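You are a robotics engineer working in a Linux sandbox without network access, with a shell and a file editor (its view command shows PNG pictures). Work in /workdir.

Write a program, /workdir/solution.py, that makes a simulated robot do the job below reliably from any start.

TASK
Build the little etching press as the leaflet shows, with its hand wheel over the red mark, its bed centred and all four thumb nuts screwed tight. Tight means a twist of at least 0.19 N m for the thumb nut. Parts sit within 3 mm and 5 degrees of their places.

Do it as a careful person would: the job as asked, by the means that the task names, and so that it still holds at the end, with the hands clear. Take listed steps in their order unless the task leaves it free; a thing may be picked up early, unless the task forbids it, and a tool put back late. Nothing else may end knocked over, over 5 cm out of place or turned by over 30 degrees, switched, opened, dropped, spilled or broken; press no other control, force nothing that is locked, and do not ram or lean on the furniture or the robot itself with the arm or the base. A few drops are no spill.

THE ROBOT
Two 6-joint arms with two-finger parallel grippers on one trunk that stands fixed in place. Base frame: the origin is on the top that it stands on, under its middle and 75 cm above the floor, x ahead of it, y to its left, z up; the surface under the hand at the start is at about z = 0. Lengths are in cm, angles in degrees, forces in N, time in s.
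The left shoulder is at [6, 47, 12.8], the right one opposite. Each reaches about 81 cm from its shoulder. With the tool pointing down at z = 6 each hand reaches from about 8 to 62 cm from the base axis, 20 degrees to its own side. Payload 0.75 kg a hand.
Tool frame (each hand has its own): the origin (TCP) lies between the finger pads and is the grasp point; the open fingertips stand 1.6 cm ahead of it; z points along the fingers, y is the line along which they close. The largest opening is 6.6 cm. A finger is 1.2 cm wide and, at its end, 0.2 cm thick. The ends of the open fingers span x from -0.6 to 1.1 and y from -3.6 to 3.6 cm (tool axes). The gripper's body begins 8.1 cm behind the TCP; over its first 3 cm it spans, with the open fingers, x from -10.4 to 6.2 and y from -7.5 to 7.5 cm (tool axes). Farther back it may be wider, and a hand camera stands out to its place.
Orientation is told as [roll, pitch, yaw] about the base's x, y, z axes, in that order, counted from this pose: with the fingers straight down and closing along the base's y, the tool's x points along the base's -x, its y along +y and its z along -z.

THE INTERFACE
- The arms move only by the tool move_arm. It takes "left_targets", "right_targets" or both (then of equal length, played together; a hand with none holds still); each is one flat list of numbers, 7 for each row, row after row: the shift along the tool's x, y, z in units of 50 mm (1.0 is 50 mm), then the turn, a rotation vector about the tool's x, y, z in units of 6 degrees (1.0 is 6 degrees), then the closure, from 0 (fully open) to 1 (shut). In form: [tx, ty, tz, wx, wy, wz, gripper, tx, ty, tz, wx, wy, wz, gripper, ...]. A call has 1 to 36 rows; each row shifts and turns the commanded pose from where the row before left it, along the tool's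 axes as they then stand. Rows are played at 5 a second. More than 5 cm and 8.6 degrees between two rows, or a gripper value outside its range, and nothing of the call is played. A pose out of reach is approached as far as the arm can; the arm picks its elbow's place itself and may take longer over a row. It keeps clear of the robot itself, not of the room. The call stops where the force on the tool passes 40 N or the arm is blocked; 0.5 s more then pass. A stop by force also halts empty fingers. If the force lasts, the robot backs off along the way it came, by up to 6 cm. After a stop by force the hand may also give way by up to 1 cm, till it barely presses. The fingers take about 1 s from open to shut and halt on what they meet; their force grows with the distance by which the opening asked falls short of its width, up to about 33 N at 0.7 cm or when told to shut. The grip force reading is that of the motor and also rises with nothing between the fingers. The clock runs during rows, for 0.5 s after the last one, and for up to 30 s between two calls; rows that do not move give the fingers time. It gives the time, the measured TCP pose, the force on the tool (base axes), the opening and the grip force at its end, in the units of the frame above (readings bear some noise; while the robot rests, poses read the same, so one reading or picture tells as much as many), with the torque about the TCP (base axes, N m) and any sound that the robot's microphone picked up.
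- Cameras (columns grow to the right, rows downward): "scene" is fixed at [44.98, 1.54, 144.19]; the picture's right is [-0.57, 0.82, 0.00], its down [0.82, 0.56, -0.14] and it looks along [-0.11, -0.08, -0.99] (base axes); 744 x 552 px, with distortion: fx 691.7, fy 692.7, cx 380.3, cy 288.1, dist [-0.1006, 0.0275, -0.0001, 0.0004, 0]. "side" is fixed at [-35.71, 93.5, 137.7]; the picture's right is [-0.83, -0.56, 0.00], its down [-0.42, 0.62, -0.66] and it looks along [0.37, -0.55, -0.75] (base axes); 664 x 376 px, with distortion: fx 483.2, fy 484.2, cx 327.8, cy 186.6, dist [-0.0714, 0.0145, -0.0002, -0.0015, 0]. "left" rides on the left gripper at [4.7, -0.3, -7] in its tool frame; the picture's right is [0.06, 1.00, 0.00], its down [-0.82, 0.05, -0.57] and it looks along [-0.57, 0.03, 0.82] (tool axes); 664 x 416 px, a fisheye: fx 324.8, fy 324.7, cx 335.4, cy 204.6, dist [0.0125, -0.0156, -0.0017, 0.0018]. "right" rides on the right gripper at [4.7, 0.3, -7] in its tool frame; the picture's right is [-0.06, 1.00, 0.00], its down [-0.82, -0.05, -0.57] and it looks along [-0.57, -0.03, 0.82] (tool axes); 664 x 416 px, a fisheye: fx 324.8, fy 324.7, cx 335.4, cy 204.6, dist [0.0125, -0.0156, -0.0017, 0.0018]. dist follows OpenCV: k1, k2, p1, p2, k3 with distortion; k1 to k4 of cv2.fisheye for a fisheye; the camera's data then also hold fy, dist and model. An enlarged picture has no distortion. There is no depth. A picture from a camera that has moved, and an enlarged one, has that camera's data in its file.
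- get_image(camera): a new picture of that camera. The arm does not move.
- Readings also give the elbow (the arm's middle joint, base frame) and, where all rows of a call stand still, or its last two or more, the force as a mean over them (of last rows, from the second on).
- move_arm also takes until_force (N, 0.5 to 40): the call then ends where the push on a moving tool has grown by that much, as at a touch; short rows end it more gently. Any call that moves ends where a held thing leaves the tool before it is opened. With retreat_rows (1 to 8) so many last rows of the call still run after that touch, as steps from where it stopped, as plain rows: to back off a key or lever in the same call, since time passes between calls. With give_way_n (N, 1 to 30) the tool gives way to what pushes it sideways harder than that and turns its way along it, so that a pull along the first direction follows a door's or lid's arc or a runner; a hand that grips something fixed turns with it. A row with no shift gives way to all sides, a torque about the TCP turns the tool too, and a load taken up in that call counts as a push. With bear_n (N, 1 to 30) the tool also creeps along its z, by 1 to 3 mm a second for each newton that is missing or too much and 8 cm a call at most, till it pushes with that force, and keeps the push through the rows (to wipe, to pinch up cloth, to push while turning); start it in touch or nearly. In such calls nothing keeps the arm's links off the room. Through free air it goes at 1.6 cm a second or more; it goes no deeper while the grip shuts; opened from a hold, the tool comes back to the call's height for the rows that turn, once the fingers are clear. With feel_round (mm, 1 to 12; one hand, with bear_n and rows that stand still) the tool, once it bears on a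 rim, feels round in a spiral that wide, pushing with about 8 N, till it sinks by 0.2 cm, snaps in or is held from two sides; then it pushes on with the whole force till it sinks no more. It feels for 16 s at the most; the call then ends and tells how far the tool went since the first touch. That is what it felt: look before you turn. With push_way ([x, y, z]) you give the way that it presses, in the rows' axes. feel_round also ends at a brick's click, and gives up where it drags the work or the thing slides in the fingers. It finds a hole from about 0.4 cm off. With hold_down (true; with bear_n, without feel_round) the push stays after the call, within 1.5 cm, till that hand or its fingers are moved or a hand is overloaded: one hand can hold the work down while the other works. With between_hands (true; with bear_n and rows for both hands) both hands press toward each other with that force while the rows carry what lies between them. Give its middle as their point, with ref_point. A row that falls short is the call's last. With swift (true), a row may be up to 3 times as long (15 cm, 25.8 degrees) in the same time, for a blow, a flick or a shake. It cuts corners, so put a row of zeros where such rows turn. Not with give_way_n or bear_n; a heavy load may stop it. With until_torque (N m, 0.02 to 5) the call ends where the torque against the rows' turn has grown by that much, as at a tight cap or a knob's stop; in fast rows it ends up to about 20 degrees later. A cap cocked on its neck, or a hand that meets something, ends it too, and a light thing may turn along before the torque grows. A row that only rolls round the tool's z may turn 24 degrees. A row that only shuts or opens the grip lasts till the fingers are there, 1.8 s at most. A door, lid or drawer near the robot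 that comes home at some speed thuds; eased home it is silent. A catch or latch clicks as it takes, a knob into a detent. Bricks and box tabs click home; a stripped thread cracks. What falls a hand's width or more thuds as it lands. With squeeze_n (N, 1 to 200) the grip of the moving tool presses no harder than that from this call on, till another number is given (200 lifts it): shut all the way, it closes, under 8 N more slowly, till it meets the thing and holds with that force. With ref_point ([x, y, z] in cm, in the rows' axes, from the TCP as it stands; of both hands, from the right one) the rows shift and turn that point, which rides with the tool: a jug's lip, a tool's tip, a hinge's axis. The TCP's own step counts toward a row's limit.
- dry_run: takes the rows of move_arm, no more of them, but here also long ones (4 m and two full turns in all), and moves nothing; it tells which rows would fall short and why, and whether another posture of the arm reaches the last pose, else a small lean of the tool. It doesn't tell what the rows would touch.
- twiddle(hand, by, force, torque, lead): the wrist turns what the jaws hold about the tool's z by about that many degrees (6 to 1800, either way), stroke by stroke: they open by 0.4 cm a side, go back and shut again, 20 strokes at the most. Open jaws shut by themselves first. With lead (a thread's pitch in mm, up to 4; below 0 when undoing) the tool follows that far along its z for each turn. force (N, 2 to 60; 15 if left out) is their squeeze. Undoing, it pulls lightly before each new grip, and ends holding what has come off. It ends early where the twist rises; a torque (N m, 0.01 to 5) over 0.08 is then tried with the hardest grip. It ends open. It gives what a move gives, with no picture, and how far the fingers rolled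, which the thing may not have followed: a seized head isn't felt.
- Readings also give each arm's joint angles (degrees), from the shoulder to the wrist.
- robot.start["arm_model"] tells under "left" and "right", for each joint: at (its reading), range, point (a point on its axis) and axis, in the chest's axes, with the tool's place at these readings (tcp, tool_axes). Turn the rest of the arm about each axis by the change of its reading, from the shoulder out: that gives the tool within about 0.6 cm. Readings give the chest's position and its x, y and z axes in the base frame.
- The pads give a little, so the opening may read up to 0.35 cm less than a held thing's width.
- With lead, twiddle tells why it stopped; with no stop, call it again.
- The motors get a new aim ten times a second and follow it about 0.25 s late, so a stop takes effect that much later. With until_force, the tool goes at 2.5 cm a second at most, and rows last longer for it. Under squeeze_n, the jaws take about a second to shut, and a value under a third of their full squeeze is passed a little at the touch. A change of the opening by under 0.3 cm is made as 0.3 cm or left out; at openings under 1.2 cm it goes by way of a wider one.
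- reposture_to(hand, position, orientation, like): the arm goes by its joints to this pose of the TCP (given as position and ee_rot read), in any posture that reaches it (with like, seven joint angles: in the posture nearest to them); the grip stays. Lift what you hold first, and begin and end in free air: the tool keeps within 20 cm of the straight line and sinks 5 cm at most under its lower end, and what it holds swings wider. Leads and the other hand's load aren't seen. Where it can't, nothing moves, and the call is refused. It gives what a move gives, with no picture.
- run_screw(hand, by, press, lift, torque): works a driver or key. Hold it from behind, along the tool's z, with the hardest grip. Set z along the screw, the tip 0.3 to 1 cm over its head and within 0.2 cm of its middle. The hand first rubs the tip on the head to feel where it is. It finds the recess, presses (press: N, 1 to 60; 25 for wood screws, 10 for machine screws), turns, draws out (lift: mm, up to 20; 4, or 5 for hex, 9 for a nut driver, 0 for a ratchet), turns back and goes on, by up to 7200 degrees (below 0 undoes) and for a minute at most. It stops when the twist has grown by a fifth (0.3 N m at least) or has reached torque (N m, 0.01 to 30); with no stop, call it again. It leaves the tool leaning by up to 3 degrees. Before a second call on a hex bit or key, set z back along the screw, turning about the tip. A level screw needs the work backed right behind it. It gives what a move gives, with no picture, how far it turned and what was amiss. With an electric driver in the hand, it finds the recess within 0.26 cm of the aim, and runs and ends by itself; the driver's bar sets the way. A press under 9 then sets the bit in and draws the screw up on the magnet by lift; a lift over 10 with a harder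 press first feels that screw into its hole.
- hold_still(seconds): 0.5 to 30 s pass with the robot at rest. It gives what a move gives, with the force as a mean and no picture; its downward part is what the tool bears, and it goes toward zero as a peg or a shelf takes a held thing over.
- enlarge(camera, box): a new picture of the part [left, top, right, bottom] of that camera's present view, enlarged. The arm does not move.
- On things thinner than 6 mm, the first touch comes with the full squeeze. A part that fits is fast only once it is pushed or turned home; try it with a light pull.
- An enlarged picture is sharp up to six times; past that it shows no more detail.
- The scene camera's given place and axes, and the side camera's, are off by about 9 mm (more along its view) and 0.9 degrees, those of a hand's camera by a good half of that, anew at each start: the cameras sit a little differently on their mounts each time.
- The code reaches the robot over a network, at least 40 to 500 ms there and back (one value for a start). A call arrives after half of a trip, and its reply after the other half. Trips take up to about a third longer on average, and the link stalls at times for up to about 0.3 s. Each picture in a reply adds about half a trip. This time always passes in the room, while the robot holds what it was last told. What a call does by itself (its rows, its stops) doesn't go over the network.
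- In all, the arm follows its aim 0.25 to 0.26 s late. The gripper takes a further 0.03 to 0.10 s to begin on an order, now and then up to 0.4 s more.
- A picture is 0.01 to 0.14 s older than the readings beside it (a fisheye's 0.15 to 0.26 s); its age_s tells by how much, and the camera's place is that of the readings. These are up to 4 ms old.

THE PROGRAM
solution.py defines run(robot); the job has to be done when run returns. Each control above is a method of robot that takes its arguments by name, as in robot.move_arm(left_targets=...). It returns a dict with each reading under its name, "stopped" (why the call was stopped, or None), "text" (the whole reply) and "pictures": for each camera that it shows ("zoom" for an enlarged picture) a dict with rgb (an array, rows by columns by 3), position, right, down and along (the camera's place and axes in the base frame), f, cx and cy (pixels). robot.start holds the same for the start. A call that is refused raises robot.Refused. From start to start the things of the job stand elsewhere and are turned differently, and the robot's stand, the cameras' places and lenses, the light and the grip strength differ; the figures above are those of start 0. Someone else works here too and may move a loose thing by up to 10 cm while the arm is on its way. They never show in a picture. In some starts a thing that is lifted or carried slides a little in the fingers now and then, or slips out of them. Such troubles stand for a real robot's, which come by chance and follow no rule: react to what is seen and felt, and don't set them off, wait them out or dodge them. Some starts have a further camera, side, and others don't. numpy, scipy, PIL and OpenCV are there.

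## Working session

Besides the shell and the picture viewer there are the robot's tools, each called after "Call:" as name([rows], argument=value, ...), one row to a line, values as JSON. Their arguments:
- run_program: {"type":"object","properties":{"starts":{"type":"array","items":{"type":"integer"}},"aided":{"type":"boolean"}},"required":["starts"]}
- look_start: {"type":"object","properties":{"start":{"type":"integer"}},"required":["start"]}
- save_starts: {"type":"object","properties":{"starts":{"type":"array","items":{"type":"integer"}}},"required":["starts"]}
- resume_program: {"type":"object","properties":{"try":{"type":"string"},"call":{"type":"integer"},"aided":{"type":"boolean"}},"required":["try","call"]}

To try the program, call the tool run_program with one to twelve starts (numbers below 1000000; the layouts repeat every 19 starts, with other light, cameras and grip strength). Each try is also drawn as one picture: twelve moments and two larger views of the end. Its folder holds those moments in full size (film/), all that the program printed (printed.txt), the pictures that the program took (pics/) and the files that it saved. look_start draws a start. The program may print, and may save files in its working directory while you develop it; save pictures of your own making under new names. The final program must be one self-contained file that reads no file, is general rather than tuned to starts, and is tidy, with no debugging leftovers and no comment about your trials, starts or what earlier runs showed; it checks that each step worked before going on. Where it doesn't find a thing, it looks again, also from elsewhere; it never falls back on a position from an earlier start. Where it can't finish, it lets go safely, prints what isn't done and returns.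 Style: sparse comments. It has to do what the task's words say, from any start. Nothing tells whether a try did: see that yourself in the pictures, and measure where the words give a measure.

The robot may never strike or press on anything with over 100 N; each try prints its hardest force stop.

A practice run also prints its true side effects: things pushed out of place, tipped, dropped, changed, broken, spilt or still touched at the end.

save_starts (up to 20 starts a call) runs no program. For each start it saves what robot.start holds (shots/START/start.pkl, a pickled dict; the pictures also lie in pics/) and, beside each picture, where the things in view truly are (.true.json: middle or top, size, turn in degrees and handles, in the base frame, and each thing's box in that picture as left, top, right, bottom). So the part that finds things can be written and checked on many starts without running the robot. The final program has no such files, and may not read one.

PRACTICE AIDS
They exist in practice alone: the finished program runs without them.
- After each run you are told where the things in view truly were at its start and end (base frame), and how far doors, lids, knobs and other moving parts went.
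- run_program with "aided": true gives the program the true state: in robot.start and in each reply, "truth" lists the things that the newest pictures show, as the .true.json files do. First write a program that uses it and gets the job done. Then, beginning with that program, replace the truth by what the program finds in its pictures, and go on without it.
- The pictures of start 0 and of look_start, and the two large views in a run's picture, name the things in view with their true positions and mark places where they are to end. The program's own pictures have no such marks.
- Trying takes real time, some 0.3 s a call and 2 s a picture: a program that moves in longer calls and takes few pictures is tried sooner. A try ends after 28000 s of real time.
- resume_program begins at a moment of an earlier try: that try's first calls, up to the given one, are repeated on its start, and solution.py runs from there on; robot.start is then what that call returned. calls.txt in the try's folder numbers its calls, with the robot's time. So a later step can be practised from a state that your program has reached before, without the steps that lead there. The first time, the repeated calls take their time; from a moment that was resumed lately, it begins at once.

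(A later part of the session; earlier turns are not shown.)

```bash
cd /workdir && wc -l src/*.py dev/*.py && cat src/10_geom.py src/20_shapes.py
```

```text
   196 src/10_geom.py
   173 src/20_shapes.py
   232 src/30_vision.py
   119 src/35_find.py
   229 src/40_arm.py
   244 src/50_plan.py
   395 src/60_job.py
    39 dev/ba0.py
     7 dev/build.py
    20 dev/cal1.py
    51 dev/cal2.py
    21 dev/cal3.py
    11 dev/cal4.py
    51 dev/common.py
    19 dev/det1.py
    26 dev/det2.py
    17 dev/dry1.py
    20 dev/dry2.py
    12 dev/fine1.py
    16 dev/fing1.py
    37 dev/fing2.py
    22 dev/fr1.py
    26 dev/fr2.py
    22 dev/fr3.py
    12 dev/geo1.py
    27 dev/geo2.py
    16 dev/hand1.py
    21 dev/kin.py
    82 dev/lib0.py
    12 dev/mont.py
    20 dev/mos1.py
    61 dev/off.py
     2 dev/only3.py
     2 dev/onlynut.py
    79 dev/p_cal.py
    17 dev/p_dry.py
    20 dev/p_fine.py
    48 dev/p_fric.py
    14 dev/p_screw.py
    34 dev/plan1.py
    14 dev/plot.py
    20 dev/room.py
    17 dev/sb1.py
    65 dev/shapes_p.py
     2 dev/survey_only.py
   118 dev/trace.py
    12 dev/zm.py
  2720 total
"""Builds the little etching press. Lengths are in cm and angles in degrees; poses are 4 x 4 matrices."""
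import functools
import itertools

import cv2
import numpy as np
from scipy.optimize import least_squares
from scipy.spatial import ConvexHull
from scipy.spatial.transform import Rotation

X, Y, Z = np.eye(3)
DOWN = np.diag([-1.0, 1.0, -1.0])
RNG = np.random.default_rng(0)
cv2.setNumThreads(1)


# ---------------------------------------------------------------- geometry

def rot(v):
    return cv2.Rodrigues(np.radians(np.array(v, float)))[0]


def rotvec(R):
    return np.degrees(Rotation.from_matrix(R[:3, :3]).as_rotvec())


def frame(p=(0, 0, 0), R=None):
    T = np.eye(4)
    T[:3, 3] = p
    if R is not None:
        T[:3, :3] = R
    return T


def inv(T):
    return frame(-T[:3, :3].T @ T[:3, 3], T[:3, :3].T)


def apply(T, P):
    return np.asarray(P, float) @ T[:3, :3].T + T[:3, 3]


def norm(v):
    v = np.asarray(v, float)
    return np.sqrt(np.einsum("...i,...i", v, v))


def unit(v):
    v = np.asarray(v, float)
    return v / (norm(v)[..., None] + 1e-12)


def angle(a, b):
    return np.degrees(np.arccos(np.clip(unit(a) @ unit(b), -1, 1)))


def heading(v):
    return np.degrees(np.arctan2(v[1], v[0]))


def twist(d, pivot):
    """The motion that turns by d[3:] about pivot and shifts by d[:3]."""
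    R = rot(d[3:])
    return frame(pivot - R @ pivot + d[:3], R)


def gap(A, B):
    """The shift and turn that take pose B to pose A."""
    return np.r_[A[:3, 3] - B[:3, 3], rotvec(A[:3, :3] @ B[:3, :3].T)]


def shifted(T, d):
    return frame(T[:3, 3] + d, T[:3, :3])


def swing(a, b):
    """The least rotation that takes direction a to direction b."""
    n = np.cross(unit(a), unit(b))
    return rot(unit(n) * angle(a, b)) if norm(n) > 1e-9 else np.eye(3)


def between(A, B, step, turn):
    """Poses on the straight way from A to B, without A."""
    d = gap(B, A)
    n = max(1, int(np.ceil(max(norm(d[:3]) / step, norm(d[3:]) / turn))))
    return [frame(A[:3, 3] + d[:3] * i / n, rot(d[3:] * i / n) @ A[:3, :3]) for i in range(1, n + 1)]


def across(axis):
    a = unit(np.cross(axis, X if abs(axis[0]) < 0.9 else Y))
    return a, np.cross(axis, a)


def circle(centre, axis, r, n):
    a, b = across(unit(axis))
    t = np.arange(n)[:, None] * 2 * np.pi / n
    return centre + r * (a * np.cos(t) + b * np.sin(t)), b * np.cos(t) - a * np.sin(t)


def corners(lo, hi):
    return np.array(list(itertools.product(*zip(lo, hi))), float)


class Shape:
    """A thing's visible edges (sharp ones and outlines of round bodies) and the convex solids that it fills."""

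    def __init__(self, spacing=0.25):
        self.spacing = spacing
        self.edges = np.zeros((0, 8))    # point, tangent, radius of the round body, colour
        self.solids = []
        self.hull, self.skin = np.zeros((2, 0, 3))

    def add(self, P, T, r, colour):
        rows = np.c_[P, np.broadcast_to(T, P.shape), np.full(len(P), r), np.full(len(P), COLOURS.index(colour))]
        self.edges = np.r_[self.edges, rows]

    def line(self, a, b, colour, r=0.0, spacing=None):
        a, b = np.array(a, float), np.array(b, float)
        n = max(2, int(round(norm(b - a) / (spacing or self.spacing) + 0.13)))
        P = a + (b - a) * (np.arange(n)[:, None] + 0.8) / (n + 0.6)
        for side in ((r, -r) if r else (0,)):
            self.add(P, unit(b - a), side, colour)

    def lines(self, points, colour, **more):
            self.line(a, b, colour, **more)

    def ring(self, centre, axis, r, colour, n=20):
        self.add(*circle(np.array(centre, float), axis, r, n), 0, colour)

    def solid(self, points):
        hull, centre = ConvexHull(points), np.mean(points, 0)
        _, first = np.unique(hull.equations.round(5), axis=0, return_index=True)
        self.solids.append((hull.equations[first], centre, norm(points - centre).max()))
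        self.hull = np.r_[self.hull, points]
        pairs = {pair for face in hull.simplices for pair in itertools.combinations(sorted(face), 2)}
        skin = np.concatenate([points] + [np.linspace(points[a], points[b], 2 + int(norm(points[a] - points[b]) / 0.4)) for a, b in pairs])
        self.skin = np.r_[self.skin, skin[np.unique(np.round(skin / 0.3), axis=0, return_index=True)[1]]]

    def box(self, lo, hi, colour=None):
        P = corners(lo, hi)
        self.solid(P)
        for a, b in itertools.combinations(P, 2):
            if colour and np.count_nonzero(a != b) == 1:
                self.line(a, b, colour)
        return self

    def drum(self, a, b, r, colour=None, bevel=0.0, ends=(0, 1), n=20, spacing=None):
        a, b = np.array(a, float), np.array(b, float)
        axis = unit(b - a)
        self.solid(np.r_[circle(a + axis * bevel, axis, r, 12)[0], circle(b - axis * bevel, axis, r, 12)[0]])
        if colour:
            self.line(a + axis * bevel, b - axis * bevel, colour, r, spacing)
            for end in ends:
                self.ring((a, b)[end], axis, r - bevel, colour, n)
        return self

    def include(self, other, T):
        E = other.edges.copy()
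        E[:, :3], E[:, 3:6] = apply(T, E[:, :3]), E[:, 3:6] @ T[:3, :3].T
        self.edges = np.r_[self.edges, E]
        self.solids += [(planes @ inv(T), apply(T, centre), size) for planes, centre, size in other.solids]
        self.hull, self.skin = np.r_[self.hull, apply(T, other.hull)], np.r_[self.skin, apply(T, other.skin)]
        return self

    def outline(self, eye):
        """Edge points, tangents and colours as seen from eye."""
        P, T, r = self.edges[:, :3], self.edges[:, 3:6], self.edges[:, 6:7]
        sight = eye - P
        sight = sight - T * np.sum(sight * T, 1, keepdims=True)
        lean = np.clip(np.abs(r) / (norm(sight)[:, None] + 1e-9), 0, 1)
        sight = unit(sight)
        return P + r * np.sqrt(1 - lean ** 2) * np.cross(T, sight) + np.abs(r) * lean * sight, T, self.edges[:, 7].astype(int)

    def hides(self, eye, P, margin=-0.04):
        hidden = np.zeros(len(P), bool)
        ray = P - eye
        length = norm(ray)
        for planes, centre, size in self.solids:
            ahead, far = ray @ (centre - eye) / length, norm(centre - eye)
            near = np.flatnonzero((far ** 2 - ahead ** 2 < (size + 0.1) ** 2) & (length > far - size) & ~hidden)
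            if len(near):
                rate = planes[:, :3] @ ray[near].T + 1e-12
                t = (margin - planes[:, :3] @ eye - planes[:, 3])[:, None] / rate
                hidden[near] = np.where(rate < 0, t, 0).max(0, initial=0) < np.where(rate > 0, t, 1).min(0, initial=1)
        return hidden

    def distance(self, P, cap=2.0):
        """About how far each point lies outside the solids."""
        d = np.full(len(P), cap)
        for planes, centre, size in self.solids:
            near = np.flatnonzero(norm(P - centre) < size + cap)
            if len(near):
                d[near] = np.minimum(d[near], (planes[:, :3] @ P[near].T + planes[:, 3:]).max(0))
        return d


# ---------------------------------------------------------------- the kit and the gripper

COLOURS = ("any", "teal", "red", "gold", "cream", "dark")
MAT, PLATE = 0.8, 2.0    # heights over the table
POST_TOP = 10.38
TIP, OPEN = 1.6, 6.6
PAD = 0.35    # the middle of the pads along the tool's x


def base_shape():
    s = Shape(0.4)
    s.box((-9.93, -7.43, -1.2), (9.93, 7.43, -0.03))
    x, y, r = 9.78, 7.28, 0.19
    s.lines([(x, y, -r), (-x, y, -r), (-x, -y, -r), (x, -y, -r), (x, y, -r)], "dark", r=r, spacing=0.6)
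    for a, b in itertools.product((-1, 1), repeat=2):
        foot = np.array([3 * a, 5 * b, 0])
        s.drum(foot, foot + Z * (POST_TOP - 0.1), 0.393)
        s.line(foot + Z * 0.3, foot + Z * (POST_TOP - 0.2), "any", 0.393)
        s.ring(foot + Z * POST_TOP, Z, 0.3, "any", 12)
        x, top, floor = 7.5 * a, 4.02, 2.72
        s.box((x - 1.2, 3 * b, 0), (x + 1.2, 3.8 * b, floor))
        for k in (-1, 1):
            s.box((x + 0.335 * k, 3 * b, 0), (x + 1.2 * k, 3.8 * b, top))
            s.line((x + 1.2 * k, 3 * b, top), (x + 1.2 * k, 3.8 * b, top), "dark")
            for y in (3 * b, 3.8 * b):
                s.lines([(x + 1.2 * k, y, 0), (x + 1.2 * k, y, top), (x + 0.535 * k, y, top)], "dark")
                s.lines([(x, y, floor), (x + 0.335 * k, y, floor), (x + 0.335 * k, y, top - 0.2)], "dark")
    for colour, x0, x1, y0, y1 in (("red", -2.015, 2.015, -7.305, -6.275), ("gold", -9.7, -8.285, -2.505, 2.505)):
        s.lines([(x, y, 0.02) for x, y in ((x0, y0), (x1, y0), (x1, y1), (x0, y1), (x0, y0))], colour, spacing=0.2)
    return s


def block_shape():
    s = Shape()
    s.box((-4.2, -0.9, -1.5), (4.2, 0.9, 0.2))
    for a in (-1, 1):
        s.box((0.65 * a, -0.9, -1.5), (4.2 * a, 0.9, 1.5))
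        for z in (-1.5, 1.5):
            s.line((4.2 * a, -0.9, z), (4.2 * a, 0.9, z), "teal")
            s.ring((3 * a, 0, z), Z, 0.48, "teal")
        for y in (-0.9, 0.9):
            s.lines([(0, y, -1.5), (4.2 * a, y, -1.5), (4.2 * a, y, 1.5), (0.85 * a, y, 1.5)], "teal")
            s.line((0.65 * a, y, 0.5), (0.65 * a, y, 1.3), "teal")
            s.line((0, y, 0.2), (0.35 * a, y, 0.2), "teal")
    return s


def bar_shape():
    s = Shape()
    s.box((-4.2, -0.9, -0.5), (4.2, 0.9, 0.5), "cream")
    for a, b in itertools.product((-1, 1), repeat=2):
        s.ring((3 * a, 0, 0.5 * b), Z, 0.48, "cream")
    return s


def bed_shape():
    s = Shape(0.4)
    s.box((-10, -2.9, -0.6), (10, 2.9, 0.6), "cream")
    return s


def sleeve_shape():
    s = Shape(0.15)
    s.drum(-0.7 * Z, 0.7 * Z, 0.8, "any", n=28)
    for z in (-0.7, 0.7):
        s.ring(z * Z, Z, 0.45, "any")
    return s


def nut_shape():
    s = Shape(0.15)
    s.drum(-0.17 * Z, 0.85 * Z, 1.19, "gold", n=28)
    s.drum(-0.85 * Z, -0.17 * Z, 0.8, "gold", ends=(0,))
    for z in (-0.85, 0.85):
        s.ring(z * Z, Z, 0.42, "gold")
    return s


def roller_shape(r, half, axle, end, colour, wheel=False):
    s = Shape()
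    s.drum(-half * Y, half * Y, r, colour, 0.2)
    s.drum(half * Y, end * Y, axle, "any", ends=(1,), n=12)
    s.drum(-half * Y, -(7.9 if wheel else end) * Y, axle, "any", ends=() if wheel else (1,), n=12)
    if wheel:
        s.drum(-7.9 * Y, -9.2 * Y, 2.8, "red", 0.15, n=36)
    return s


@functools.lru_cache(None)
def finger_shape(opening):
    s = Shape()
    sections = ((TIP, -0.2, 0.9, 0, 0.2), (-4, -2, 2.2, 0.45, 2.4), (-5, -2.4, 2.8, 0.5, 2.5), (-7.7, -2, 2.4, 0.4, 2.6))
    for k in (-1, 1):
        s.solid(np.array([(x, k * (opening / 2 + y), z) for z, x0, x1, y0, y1 in sections for x in (x0, x1) for y in (y0, y1)]))
    return s


@functools.lru_cache(None)
def hand_shape(opening):
    s = Shape().include(finger_shape(opening), frame())
    s.box((-2.1, -7.6, -10.4), (2.5, 7.6, -7.6))
    s.box((4, -1.3, -9.3), (6.4, 1.3, -6.7))
    s.box((-10.6, -2.4, -15.3), (-3, 2.4, -10))
    s.box((-3.4, -3.4, -23), (3.4, 3.4, -9.3))
    return s


class Kind:
    """A sort of part: how it can lie, which turns leave it the same, and how the fingers can take it."""

    def __init__(self, name, count, shape, colour, rests, turns, grips, pad=PAD):
        self.name, self.count, self.shape, self.colour = name, count, shape, colour
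        self.rests = [rot(v) for v in rests]
        self.turns = np.array([frame(R=R) for R in turns])
        self.grasps, self.widths = [], []
        for (axis, width, point, depth), lean, flip in itertools.product(grips, range(0, 360, 9), (1, -1)):
            z = rot(axis * lean) @ (X if axis[2] else Z)
            x = np.cross(flip * axis, z)
            self.grasps.append(frame(point + z * (depth - TIP) - x * pad, np.c_[x, flip * axis, z]))
            self.widths.append(width)

    def lying(self, rest, x, y, floor, yaw):
        return frame((x, y, floor - (self.shape.hull @ rest[2]).min()), rot(Z * yaw) @ rest)

    def yaws(self, rest, step):
        """The turns on the table that give different poses."""
        same = [heading(R[:, 0]) % 360 for R in rest @ self.turns[:, :3, :3] @ rest.T if R[2, 2] > 0.999]
        return np.arange(0, min([a for a in same if a > 1] + [360]) - 1, step)


O = np.zeros(3)
HALF = [rot(Z * a) for a in (0, 180)]
ROUND = [rot(Z * a) for a in range(0, 360, 15)]
BASE = Kind("base", 1, base_shape(), "dark", [O], HALF[:1], [])
BLOCK = Kind("bearing block", 4, block_shape(), "teal", [O, 90 * X, 90 * Y, 180 * X], HALF,
             [(Y, 1.8, O, 0.8), (Z, 3.0, 1.75 * X, 0.6), (Z, 3.0, -1.75 * X, 0.6)])
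BAR = Kind("bridge bar", 2, bar_shape(), "cream", [O, 90 * X, 90 * Y], HALF + [R @ rot(180 * X) for R in HALF],
           [(Y, 1.8, O, 0.38), (Y, 1.8, 1.6 * X, 0.38), (Y, 1.8, -1.6 * X, 0.38), (Z, 1.0, O, 0.6)])
BED = Kind("bed", 1, bed_shape(), "cream", [O], HALF, [(Y, 5.8, O, 0.3)])
SLEEVE = Kind("sleeve", 4, sleeve_shape(), "any", [O, 90 * Y], ROUND + [R @ rot(180 * Y) for R in ROUND], [(Y, 1.6, O, 0.55)])
NUT = Kind("thumb nut", 4, nut_shape(), "gold", [O, 90 * Y, 180 * Y], ROUND, [(Y, 2.35, 0.3 * Z, 0.85)], pad=0)
LOWER = Kind("lower roller", 1, roller_shape(1.5, 4, 0.6, 6, "any"), "any", [O], HALF, [(X, 3.0, O, 0.7)])
THIN = Kind("thin roller", 2, roller_shape(0.8, 2.85, 0.3, 3.9, "gold"), "gold", [O], HALF, [(X, 1.6, O, 0.55)])
TOP = Kind("top roller", 1, roller_shape(1.5, 4, 0.6, 6, "any", True), "any", [O], HALF[:1], [(X, 3.0, -1.0 * Y, 0.8)])
MARK = Kind("red mark", 1, Shape().box((-2, -0.5, 0), (2, 0.5, 0.1)), "red", [O], HALF, [])
CRADLES = {kind: Shape().box((-w, a, -1.2), (w, b, 0.2)).box((-w, -b, -1.2), (w, -a, 0.2))
           for kind, w, a, b in ((LOWER, 1.6, 4.3, 5.6), (TOP, 1.6, 4.3, 5.6), (THIN, 1.3, 3.0, 3.9))}
KINDS = (TOP, BED, BLOCK, BAR, THIN, NUT, LOWER, SLEEVE)


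class Thing:
    """A part, where it was last seen."""

    def __init__(self, kind, T):
        self.kind, self.shape, self.T, self.seated = kind, kind.shape, T, False


class Seat:
    """A part's place in the base's frame, and how far above it the part first meets the press."""

    def __init__(self, kind, x, y, z, entry=None, play=0.05):
        self.kind, self.T, self.threaded, self.play, self.thing = kind, frame((x, y, z)), entry is None, play, None
        over_posts = POST_TOP - z - kind.shape.hull[:, 2].min()
        self.entry, self.lift = over_posts if entry is None else entry, over_posts + 1.4


def leaflet():
    posts = list(itertools.product((-3, 3), (-5, 5)))
    return ([Seat(BLOCK, 0, y, 1.5) for y in (-5, 5)] + [Seat(LOWER, 0, 0, 2.3, 2.2, 0.03)]
            + [Seat(THIN, x, 0, 3.0, 1.8) for x in (-7.5, 7.5)] + [Seat(SLEEVE, x, y, 3.7) for x, y in posts]
            + [Seat(BED, 0, 0, 4.4, 0.25, (0.3, 0.06, 0.05))] + [Seat(BLOCK, 0, y, 5.9) for y in (-5, 5)] + [Seat(TOP, 0, 0, 6.7, 2.2, 0.03)]
            + [Seat(BAR, 0, y, 7.9) for y in (-5, 5)] + [Seat(NUT, x, y, 9.25) for x, y in posts])
```

```bash
cd /workdir && cat src/30_vision.py
```

```text
# ---------------------------------------------------------------- pictures

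def ramp(x, lo, hi):
    return np.clip((x - lo) / (hi - lo), 0, 1)


def tone(rgb):
    return np.sqrt(rgb + 6) * 10


def slopes(image):
    """The squared gradient times the cosine and the sine of twice its direction, and alone."""
    gx, gy = (np.atleast_3d(cv2.Sobel(image, cv2.CV_32F, *d, scale=1 / 8)) for d in ((1, 0), (0, 1)))
    xx, yy, xy = (np.einsum("ijk,ijk->ij", a, b) for a, b in ((gx, gx), (gy, gy), (gx, gy)))
    return xx - yy, 2 * xy, xx + yy


def likeness(rgb, colour):
    """How well pixels match a colour, from 0 to 1."""
    r, g, b = (rgb[..., i] + 4 for i in range(3))
    if colour == "teal":
        return ramp(np.minimum(g, 1.15 * b) / r, 1.25, 1.55)
    if colour == "red":
        return ramp(r / np.maximum(g, b), 1.9, 2.6)
    if colour == "gold":
        return ramp(r / b, 2.1, 2.9) * ramp(g / r, 0.38, 0.48) * ramp(r, 25, 45)
    if colour == "cream":
        return ramp(b / r, 0.6, 0.68) * ramp(r / b, 0.98, 1.04) * ramp(g, 95, 135)
    if colour == "dark":
        return ramp(-np.maximum(r, np.maximum(g, b)), -125, -95)
    return np.ones_like(r)


class View:
    """A picture with its camera's pose (x right, y down, z along)."""

    def __init__(self, picture):
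        self.rgb = np.asarray(picture["rgb"])
        axes = np.array([picture["right"], picture["down"], picture["along"]], float).T
        self.T = frame(picture["position"], Rotation.from_matrix(axes).as_matrix())
        self.f = np.array([picture["f"], picture.get("fy", picture["f"])])
        self.c = np.array([picture["cx"], picture["cy"]])
        self.dist = picture.get("dist")
        self.fisheye = picture.get("model") == "fisheye"
        self.size = np.array(self.rgb.shape[1::-1])
        self.blind = []    # shapes that hide things from this camera, with their poses in its frame

    @functools.lru_cache(5)
    def smooth(self):
        return cv2.GaussianBlur(self.rgb.astype(np.float32), (0, 0), 0.8)

    def bend(self, r):
        k = self.dist
        if self.fisheye:
            t = np.arctan(r)
            return t * (1 + k[0] * t ** 2 + k[1] * t ** 4 + k[2] * t ** 6 + k[3] * t ** 8)
        return r if k is None else r * (1 + k[0] * r ** 2 + k[1] * r ** 4)

    def project(self, P):
        Q = apply(inv(self.T), P)
        u = Q[..., :2] / np.maximum(Q[..., 2:], 1e-3)
        r = norm(u)[..., None] + 1e-9
        return u * self.bend(r) / r * self.f + self.c

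    def rays(self, uv):
        u = (np.asarray(uv, float) - self.c) / self.f
        r = norm(u)[..., None] + 1e-9
        table = np.tan(np.linspace(0, 1.3 if self.fisheye else 1.1, 600))
        u = u / r * np.interp(r, self.bend(table), table)
        return unit(np.concatenate([u, np.ones_like(r)], -1)) @ self.T[:3, :3].T

    def ground(self, uv, z):
        ray = self.rays(uv)
        return self.T[:3, 3] + ray * ((z - self.T[2, 3]) / np.minimum(ray[..., 2:], -0.02))

    def covers(self, P, border=4):
        uv = self.project(P)
        ahead = unit(P - self.T[:3, 3]) @ self.T[:3, 2] > 0.55
        return ahead & (uv > border).all(-1) & (uv < self.size - 1 - border).all(-1)

    def sees(self, P, others=()):
        seen = self.covers(P)
        for shape, T in [(shape, self.T @ T) for shape, T in self.blind] + list(others):
            back = inv(T)
            seen[seen] = ~shape.hides(apply(back, self.T[:3, 3]), apply(back, P[seen]), 0.06)
        return seen

    def sharpness(self, P, others=()):
        """How well points show: 1 when seen straight down from 30 cm, 0 when hidden."""
        d = self.T[:3, 3] - P
        return self.sees(P, others) * 30 * np.maximum(d[:, 2], 0) / norm(d) ** 2

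    def sample(self, uv):
        uv = np.asarray(uv, np.float32)
        return cv2.remap(self.smooth(), uv[..., 0], uv[..., 1], cv2.INTER_LINEAR, borderMode=cv2.BORDER_REPLICATE)

    @functools.lru_cache(14)
    def edge_maps(self, colour):
        """For eight directions, how near an edge of that colour is, in cells of 1, 2, 4 ... 32 pixels."""
        cos, sin, power = slopes(tone(self.smooth()))
        weight = power / (power + (2.5 + 2 * np.sqrt(np.median(power[::3, ::3]))) ** 2)
        weight *= 25 + 230 * cv2.dilate(likeness(self.smooth(), colour), np.ones((5, 5)))
        cos, sin = cos / (power + 1e-6), sin / (power + 1e-6)
        layers = [(weight * ramp(cv2.addWeighted(cos, np.cos(a), sin, np.sin(a), 0), 0.55, 0.9)).astype(np.uint8)
                  for a in np.arange(8) * np.pi / 4]
        levels, cell = [], np.ones((2, 2))
        for level in range(6):
            levels.append(np.array([cv2.GaussianBlur(cv2.dilate(m, cell) if level else m, (0, 0), 0.9) for m in layers]))
            layers = [cv2.dilate(m, cell, anchor=(0, 0))[::2, ::2] for m in layers]
        return levels


class Trace:
    """The edges of a shape that one view shows, and how they move in the picture with the shape's pose."""

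    def __init__(self, view, shape, T, pivot, others):
        eye = apply(inv(T), view.T[:3, 3])
        P, tangent, colour = shape.outline(eye)
        keep = np.flatnonzero(view.sees(apply(T, P), others))
        beyond = P + 0.3 * unit(P - eye) * (shape.edges[:, 6:7] != 0)
        keep = keep[~shape.hides(eye, beyond[keep])]
        P, tangent = apply(T, P[keep]), tangent[keep] @ T[:3, :3].T
        uv = view.project(P)
        G = np.stack([view.project(P + 1e-3 * a) - uv for a in (X, Y, Z)], -1) / 1e-3
        along = np.einsum("nij,nj->ni", G, tangent)
        clear = norm(along) > 0.12 * norm(G.reshape(-1, 6))
        self.view, self.index, self.uv, self.colour = view, keep[clear], uv[clear], colour[keep[clear]]
        self.normal = unit(along[clear])[:, ::-1] * [1, -1]
        G, arm = G[clear], (P[clear] - pivot)[:, None]
        self.J = np.concatenate([G, np.radians(np.cross(arm, G))], -1)
        self.Jn = np.einsum("ni,nij->nj", self.normal, self.J)

    def support(self, twists, level):
        """How much edge there is under the trace after each of the twists."""
        total, twists = np.zeros(len(twists)), np.c_[twists, np.ones(len(twists))].astype(np.float32)
        way = np.round(np.arctan2(self.normal[:, 1], self.normal[:, 0]) * 8 / np.pi) % 8
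        every = 1 + len(self.uv) // 250
        for colour in np.unique(self.colour):
            maps = self.view.edge_maps(COLOURS[colour])[level]
            i = np.flatnonzero(self.colour == colour)[::every]
            motion = np.dstack([self.J[i], self.uv[i]]) / 2 ** level
            motion[:, 1, 6] += way[i] * maps.shape[1]
            u, v = (np.einsum("ti,in->tn", twists, np.ascontiguousarray(motion[:, k].T, np.float32)) for k in (0, 1))
            total += every / 255 * cv2.remap(maps.reshape(-1, maps.shape[2]), u, v, cv2.INTER_NEAREST).sum(1)
        return total

    def measure(self, reach):
        """Along each normal: the offset of the likeliest edge, and its strength from 0 to 1."""
        t = np.arange(-reach - 3, reach + 4)
        line = self.uv[:, None] + self.normal[:, None] * t[:, None]
        side = self.normal[:, None, ::-1] * [1, -1]
        rgb = self.view.sample(line)
        profile = tone((rgb + self.view.sample(line - 1.5 * side) + self.view.sample(line + 1.5 * side)) / 3)
        match = np.zeros(rgb.shape[:2])
        for colour in np.unique(self.colour):
            match[self.colour == colour] = likeness(rgb[self.colour == colour], COLOURS[colour])
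        slope = norm(profile[:, 2:] - profile[:, :-2]) / 2
        before, here, after = slope[:, 1:-3], slope[:, 2:-2], slope[:, 3:-1]
        strength = here ** 2 / (here ** 2 + 2.5 ** 2) * (0.1 + 0.9 * np.maximum(match[:, :-6], match[:, 6:]))
        strength *= (here >= before) & (here > after)
        rank = strength * (1 + 0.12 * np.log(here + 1)) * np.exp(-(t[3:-3] / reach) ** 2)
        i, j = np.arange(len(rank)), rank.argmax(1)
        curve = np.minimum(before[i, j] - 2 * here[i, j] + after[i, j], -1e-6)
        return t[3:-3][j] + np.clip(0.5 * (before[i, j] - after[i, j]) / curve, -0.5, 0.5), strength[i, j]


class Fit:
    """Lays a shape's edges on those in the views. The columns of prior are the twists about pivot by which T may be off."""

    def __init__(self, views, shape, T, prior, pivot=None, others=(), search=True):
        self.views, self.shape, self.others = views, shape, others
        self.start, self.prior = T, prior
        self.pivot = T[:3, 3].copy() if pivot is None else pivot
        self.x = np.zeros(prior.shape[1])
        self.T, self.score, self.count = T, 0.0, 0
        self.cov = prior @ prior.T
        if search:
            self.search()
        self.refine()

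    def traces(self):
        self.T = twist(self.prior @ self.x, self.pivot) @ self.start
        pivot = self.pivot + (self.prior @ self.x)[:3]
        found = [Trace(view, self.shape, self.T, pivot, self.others) for view in self.views]
        return [trace for trace in found if len(trace.uv) > 3]

    def search(self):
        spread = np.eye(len(self.x))
        for _ in range(2):
            traces = self.traces()
            if not traces:
                return
            count = sum(len(trace.uv) for trace in traces)
            crowd = self.x + 1.3 * RNG.normal(size=(1500, len(self.x))) @ spread.T
            crowd[0] = self.x
            blur = [np.sqrt(np.mean(np.sum((trace.Jn @ self.prior @ spread) ** 2, 1))) for trace in traces]
            stiff = sum((trace.Jn @ self.prior).T @ (trace.Jn @ self.prior) / b ** 2 for trace, b in zip(traces, blur)) / count
            for share in (0.3, 0.15, 0.08, 0.04, 0.04):
                levels = [int(np.clip(np.round(np.log2(share * b + 1e-9)), 0, 5)) for b in blur]
                worth = sum(trace.support((crowd - self.x) @ self.prior.T, level) for trace, level in zip(traces, levels))
                worth = worth / count - 0.004 * np.sum(crowd ** 2, 1)
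                best = crowd[np.argsort(-worth)[:60]]
                jitter = np.linalg.cholesky(np.linalg.inv(stiff * len(self.x) / share ** 2 + 6 * np.eye(len(self.x))))
                crowd = np.r_[best, np.repeat(best, 10, 0) + RNG.normal(size=(600, len(self.x))) @ jitter.T]
            self.x = best[0]
            spread = 0.25 * spread

    def refine(self):
        for reach, width in ((7, 3.0), (4, 1.5), (3, 0.9), (3, 0.7)):
            traces = self.traces()
            if not traces:
                return
            offset, strength = np.concatenate([trace.measure(reach) for trace in traces], 1)
            J = np.concatenate([trace.Jn for trace in traces]) @ self.prior
            step = np.zeros(len(self.x))
            for _ in range(5):
                weight = 0.4 * strength / (1 + ((offset - J @ step) / width) ** 2) ** 2
                H = J.T @ (weight[:, None] * J) + np.eye(len(step))
                step = np.linalg.solve(H, J.T @ (weight * offset) - self.x)
            self.x = self.x + step
        self.T = twist(self.prior @ self.x, self.pivot) @ self.start
        self.cov = self.prior @ np.linalg.inv(H) @ self.prior.T
        self.count = len(offset)
        self.score = float(np.mean(strength * np.exp(-((offset - J @ step) / 1.3) ** 2)))


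def loose(shift, turn, R=None):
    """A prior of independent shifts and turns, along the axes of R."""
    prior = np.diag(np.r_[np.broadcast_to(shift, 3), np.broadcast_to(turn, 3)]).astype(float)
    return np.kron(np.eye(2), np.eye(3) if R is None else R[:3, :3]) @ prior[:, np.diag(prior) > 0]
```

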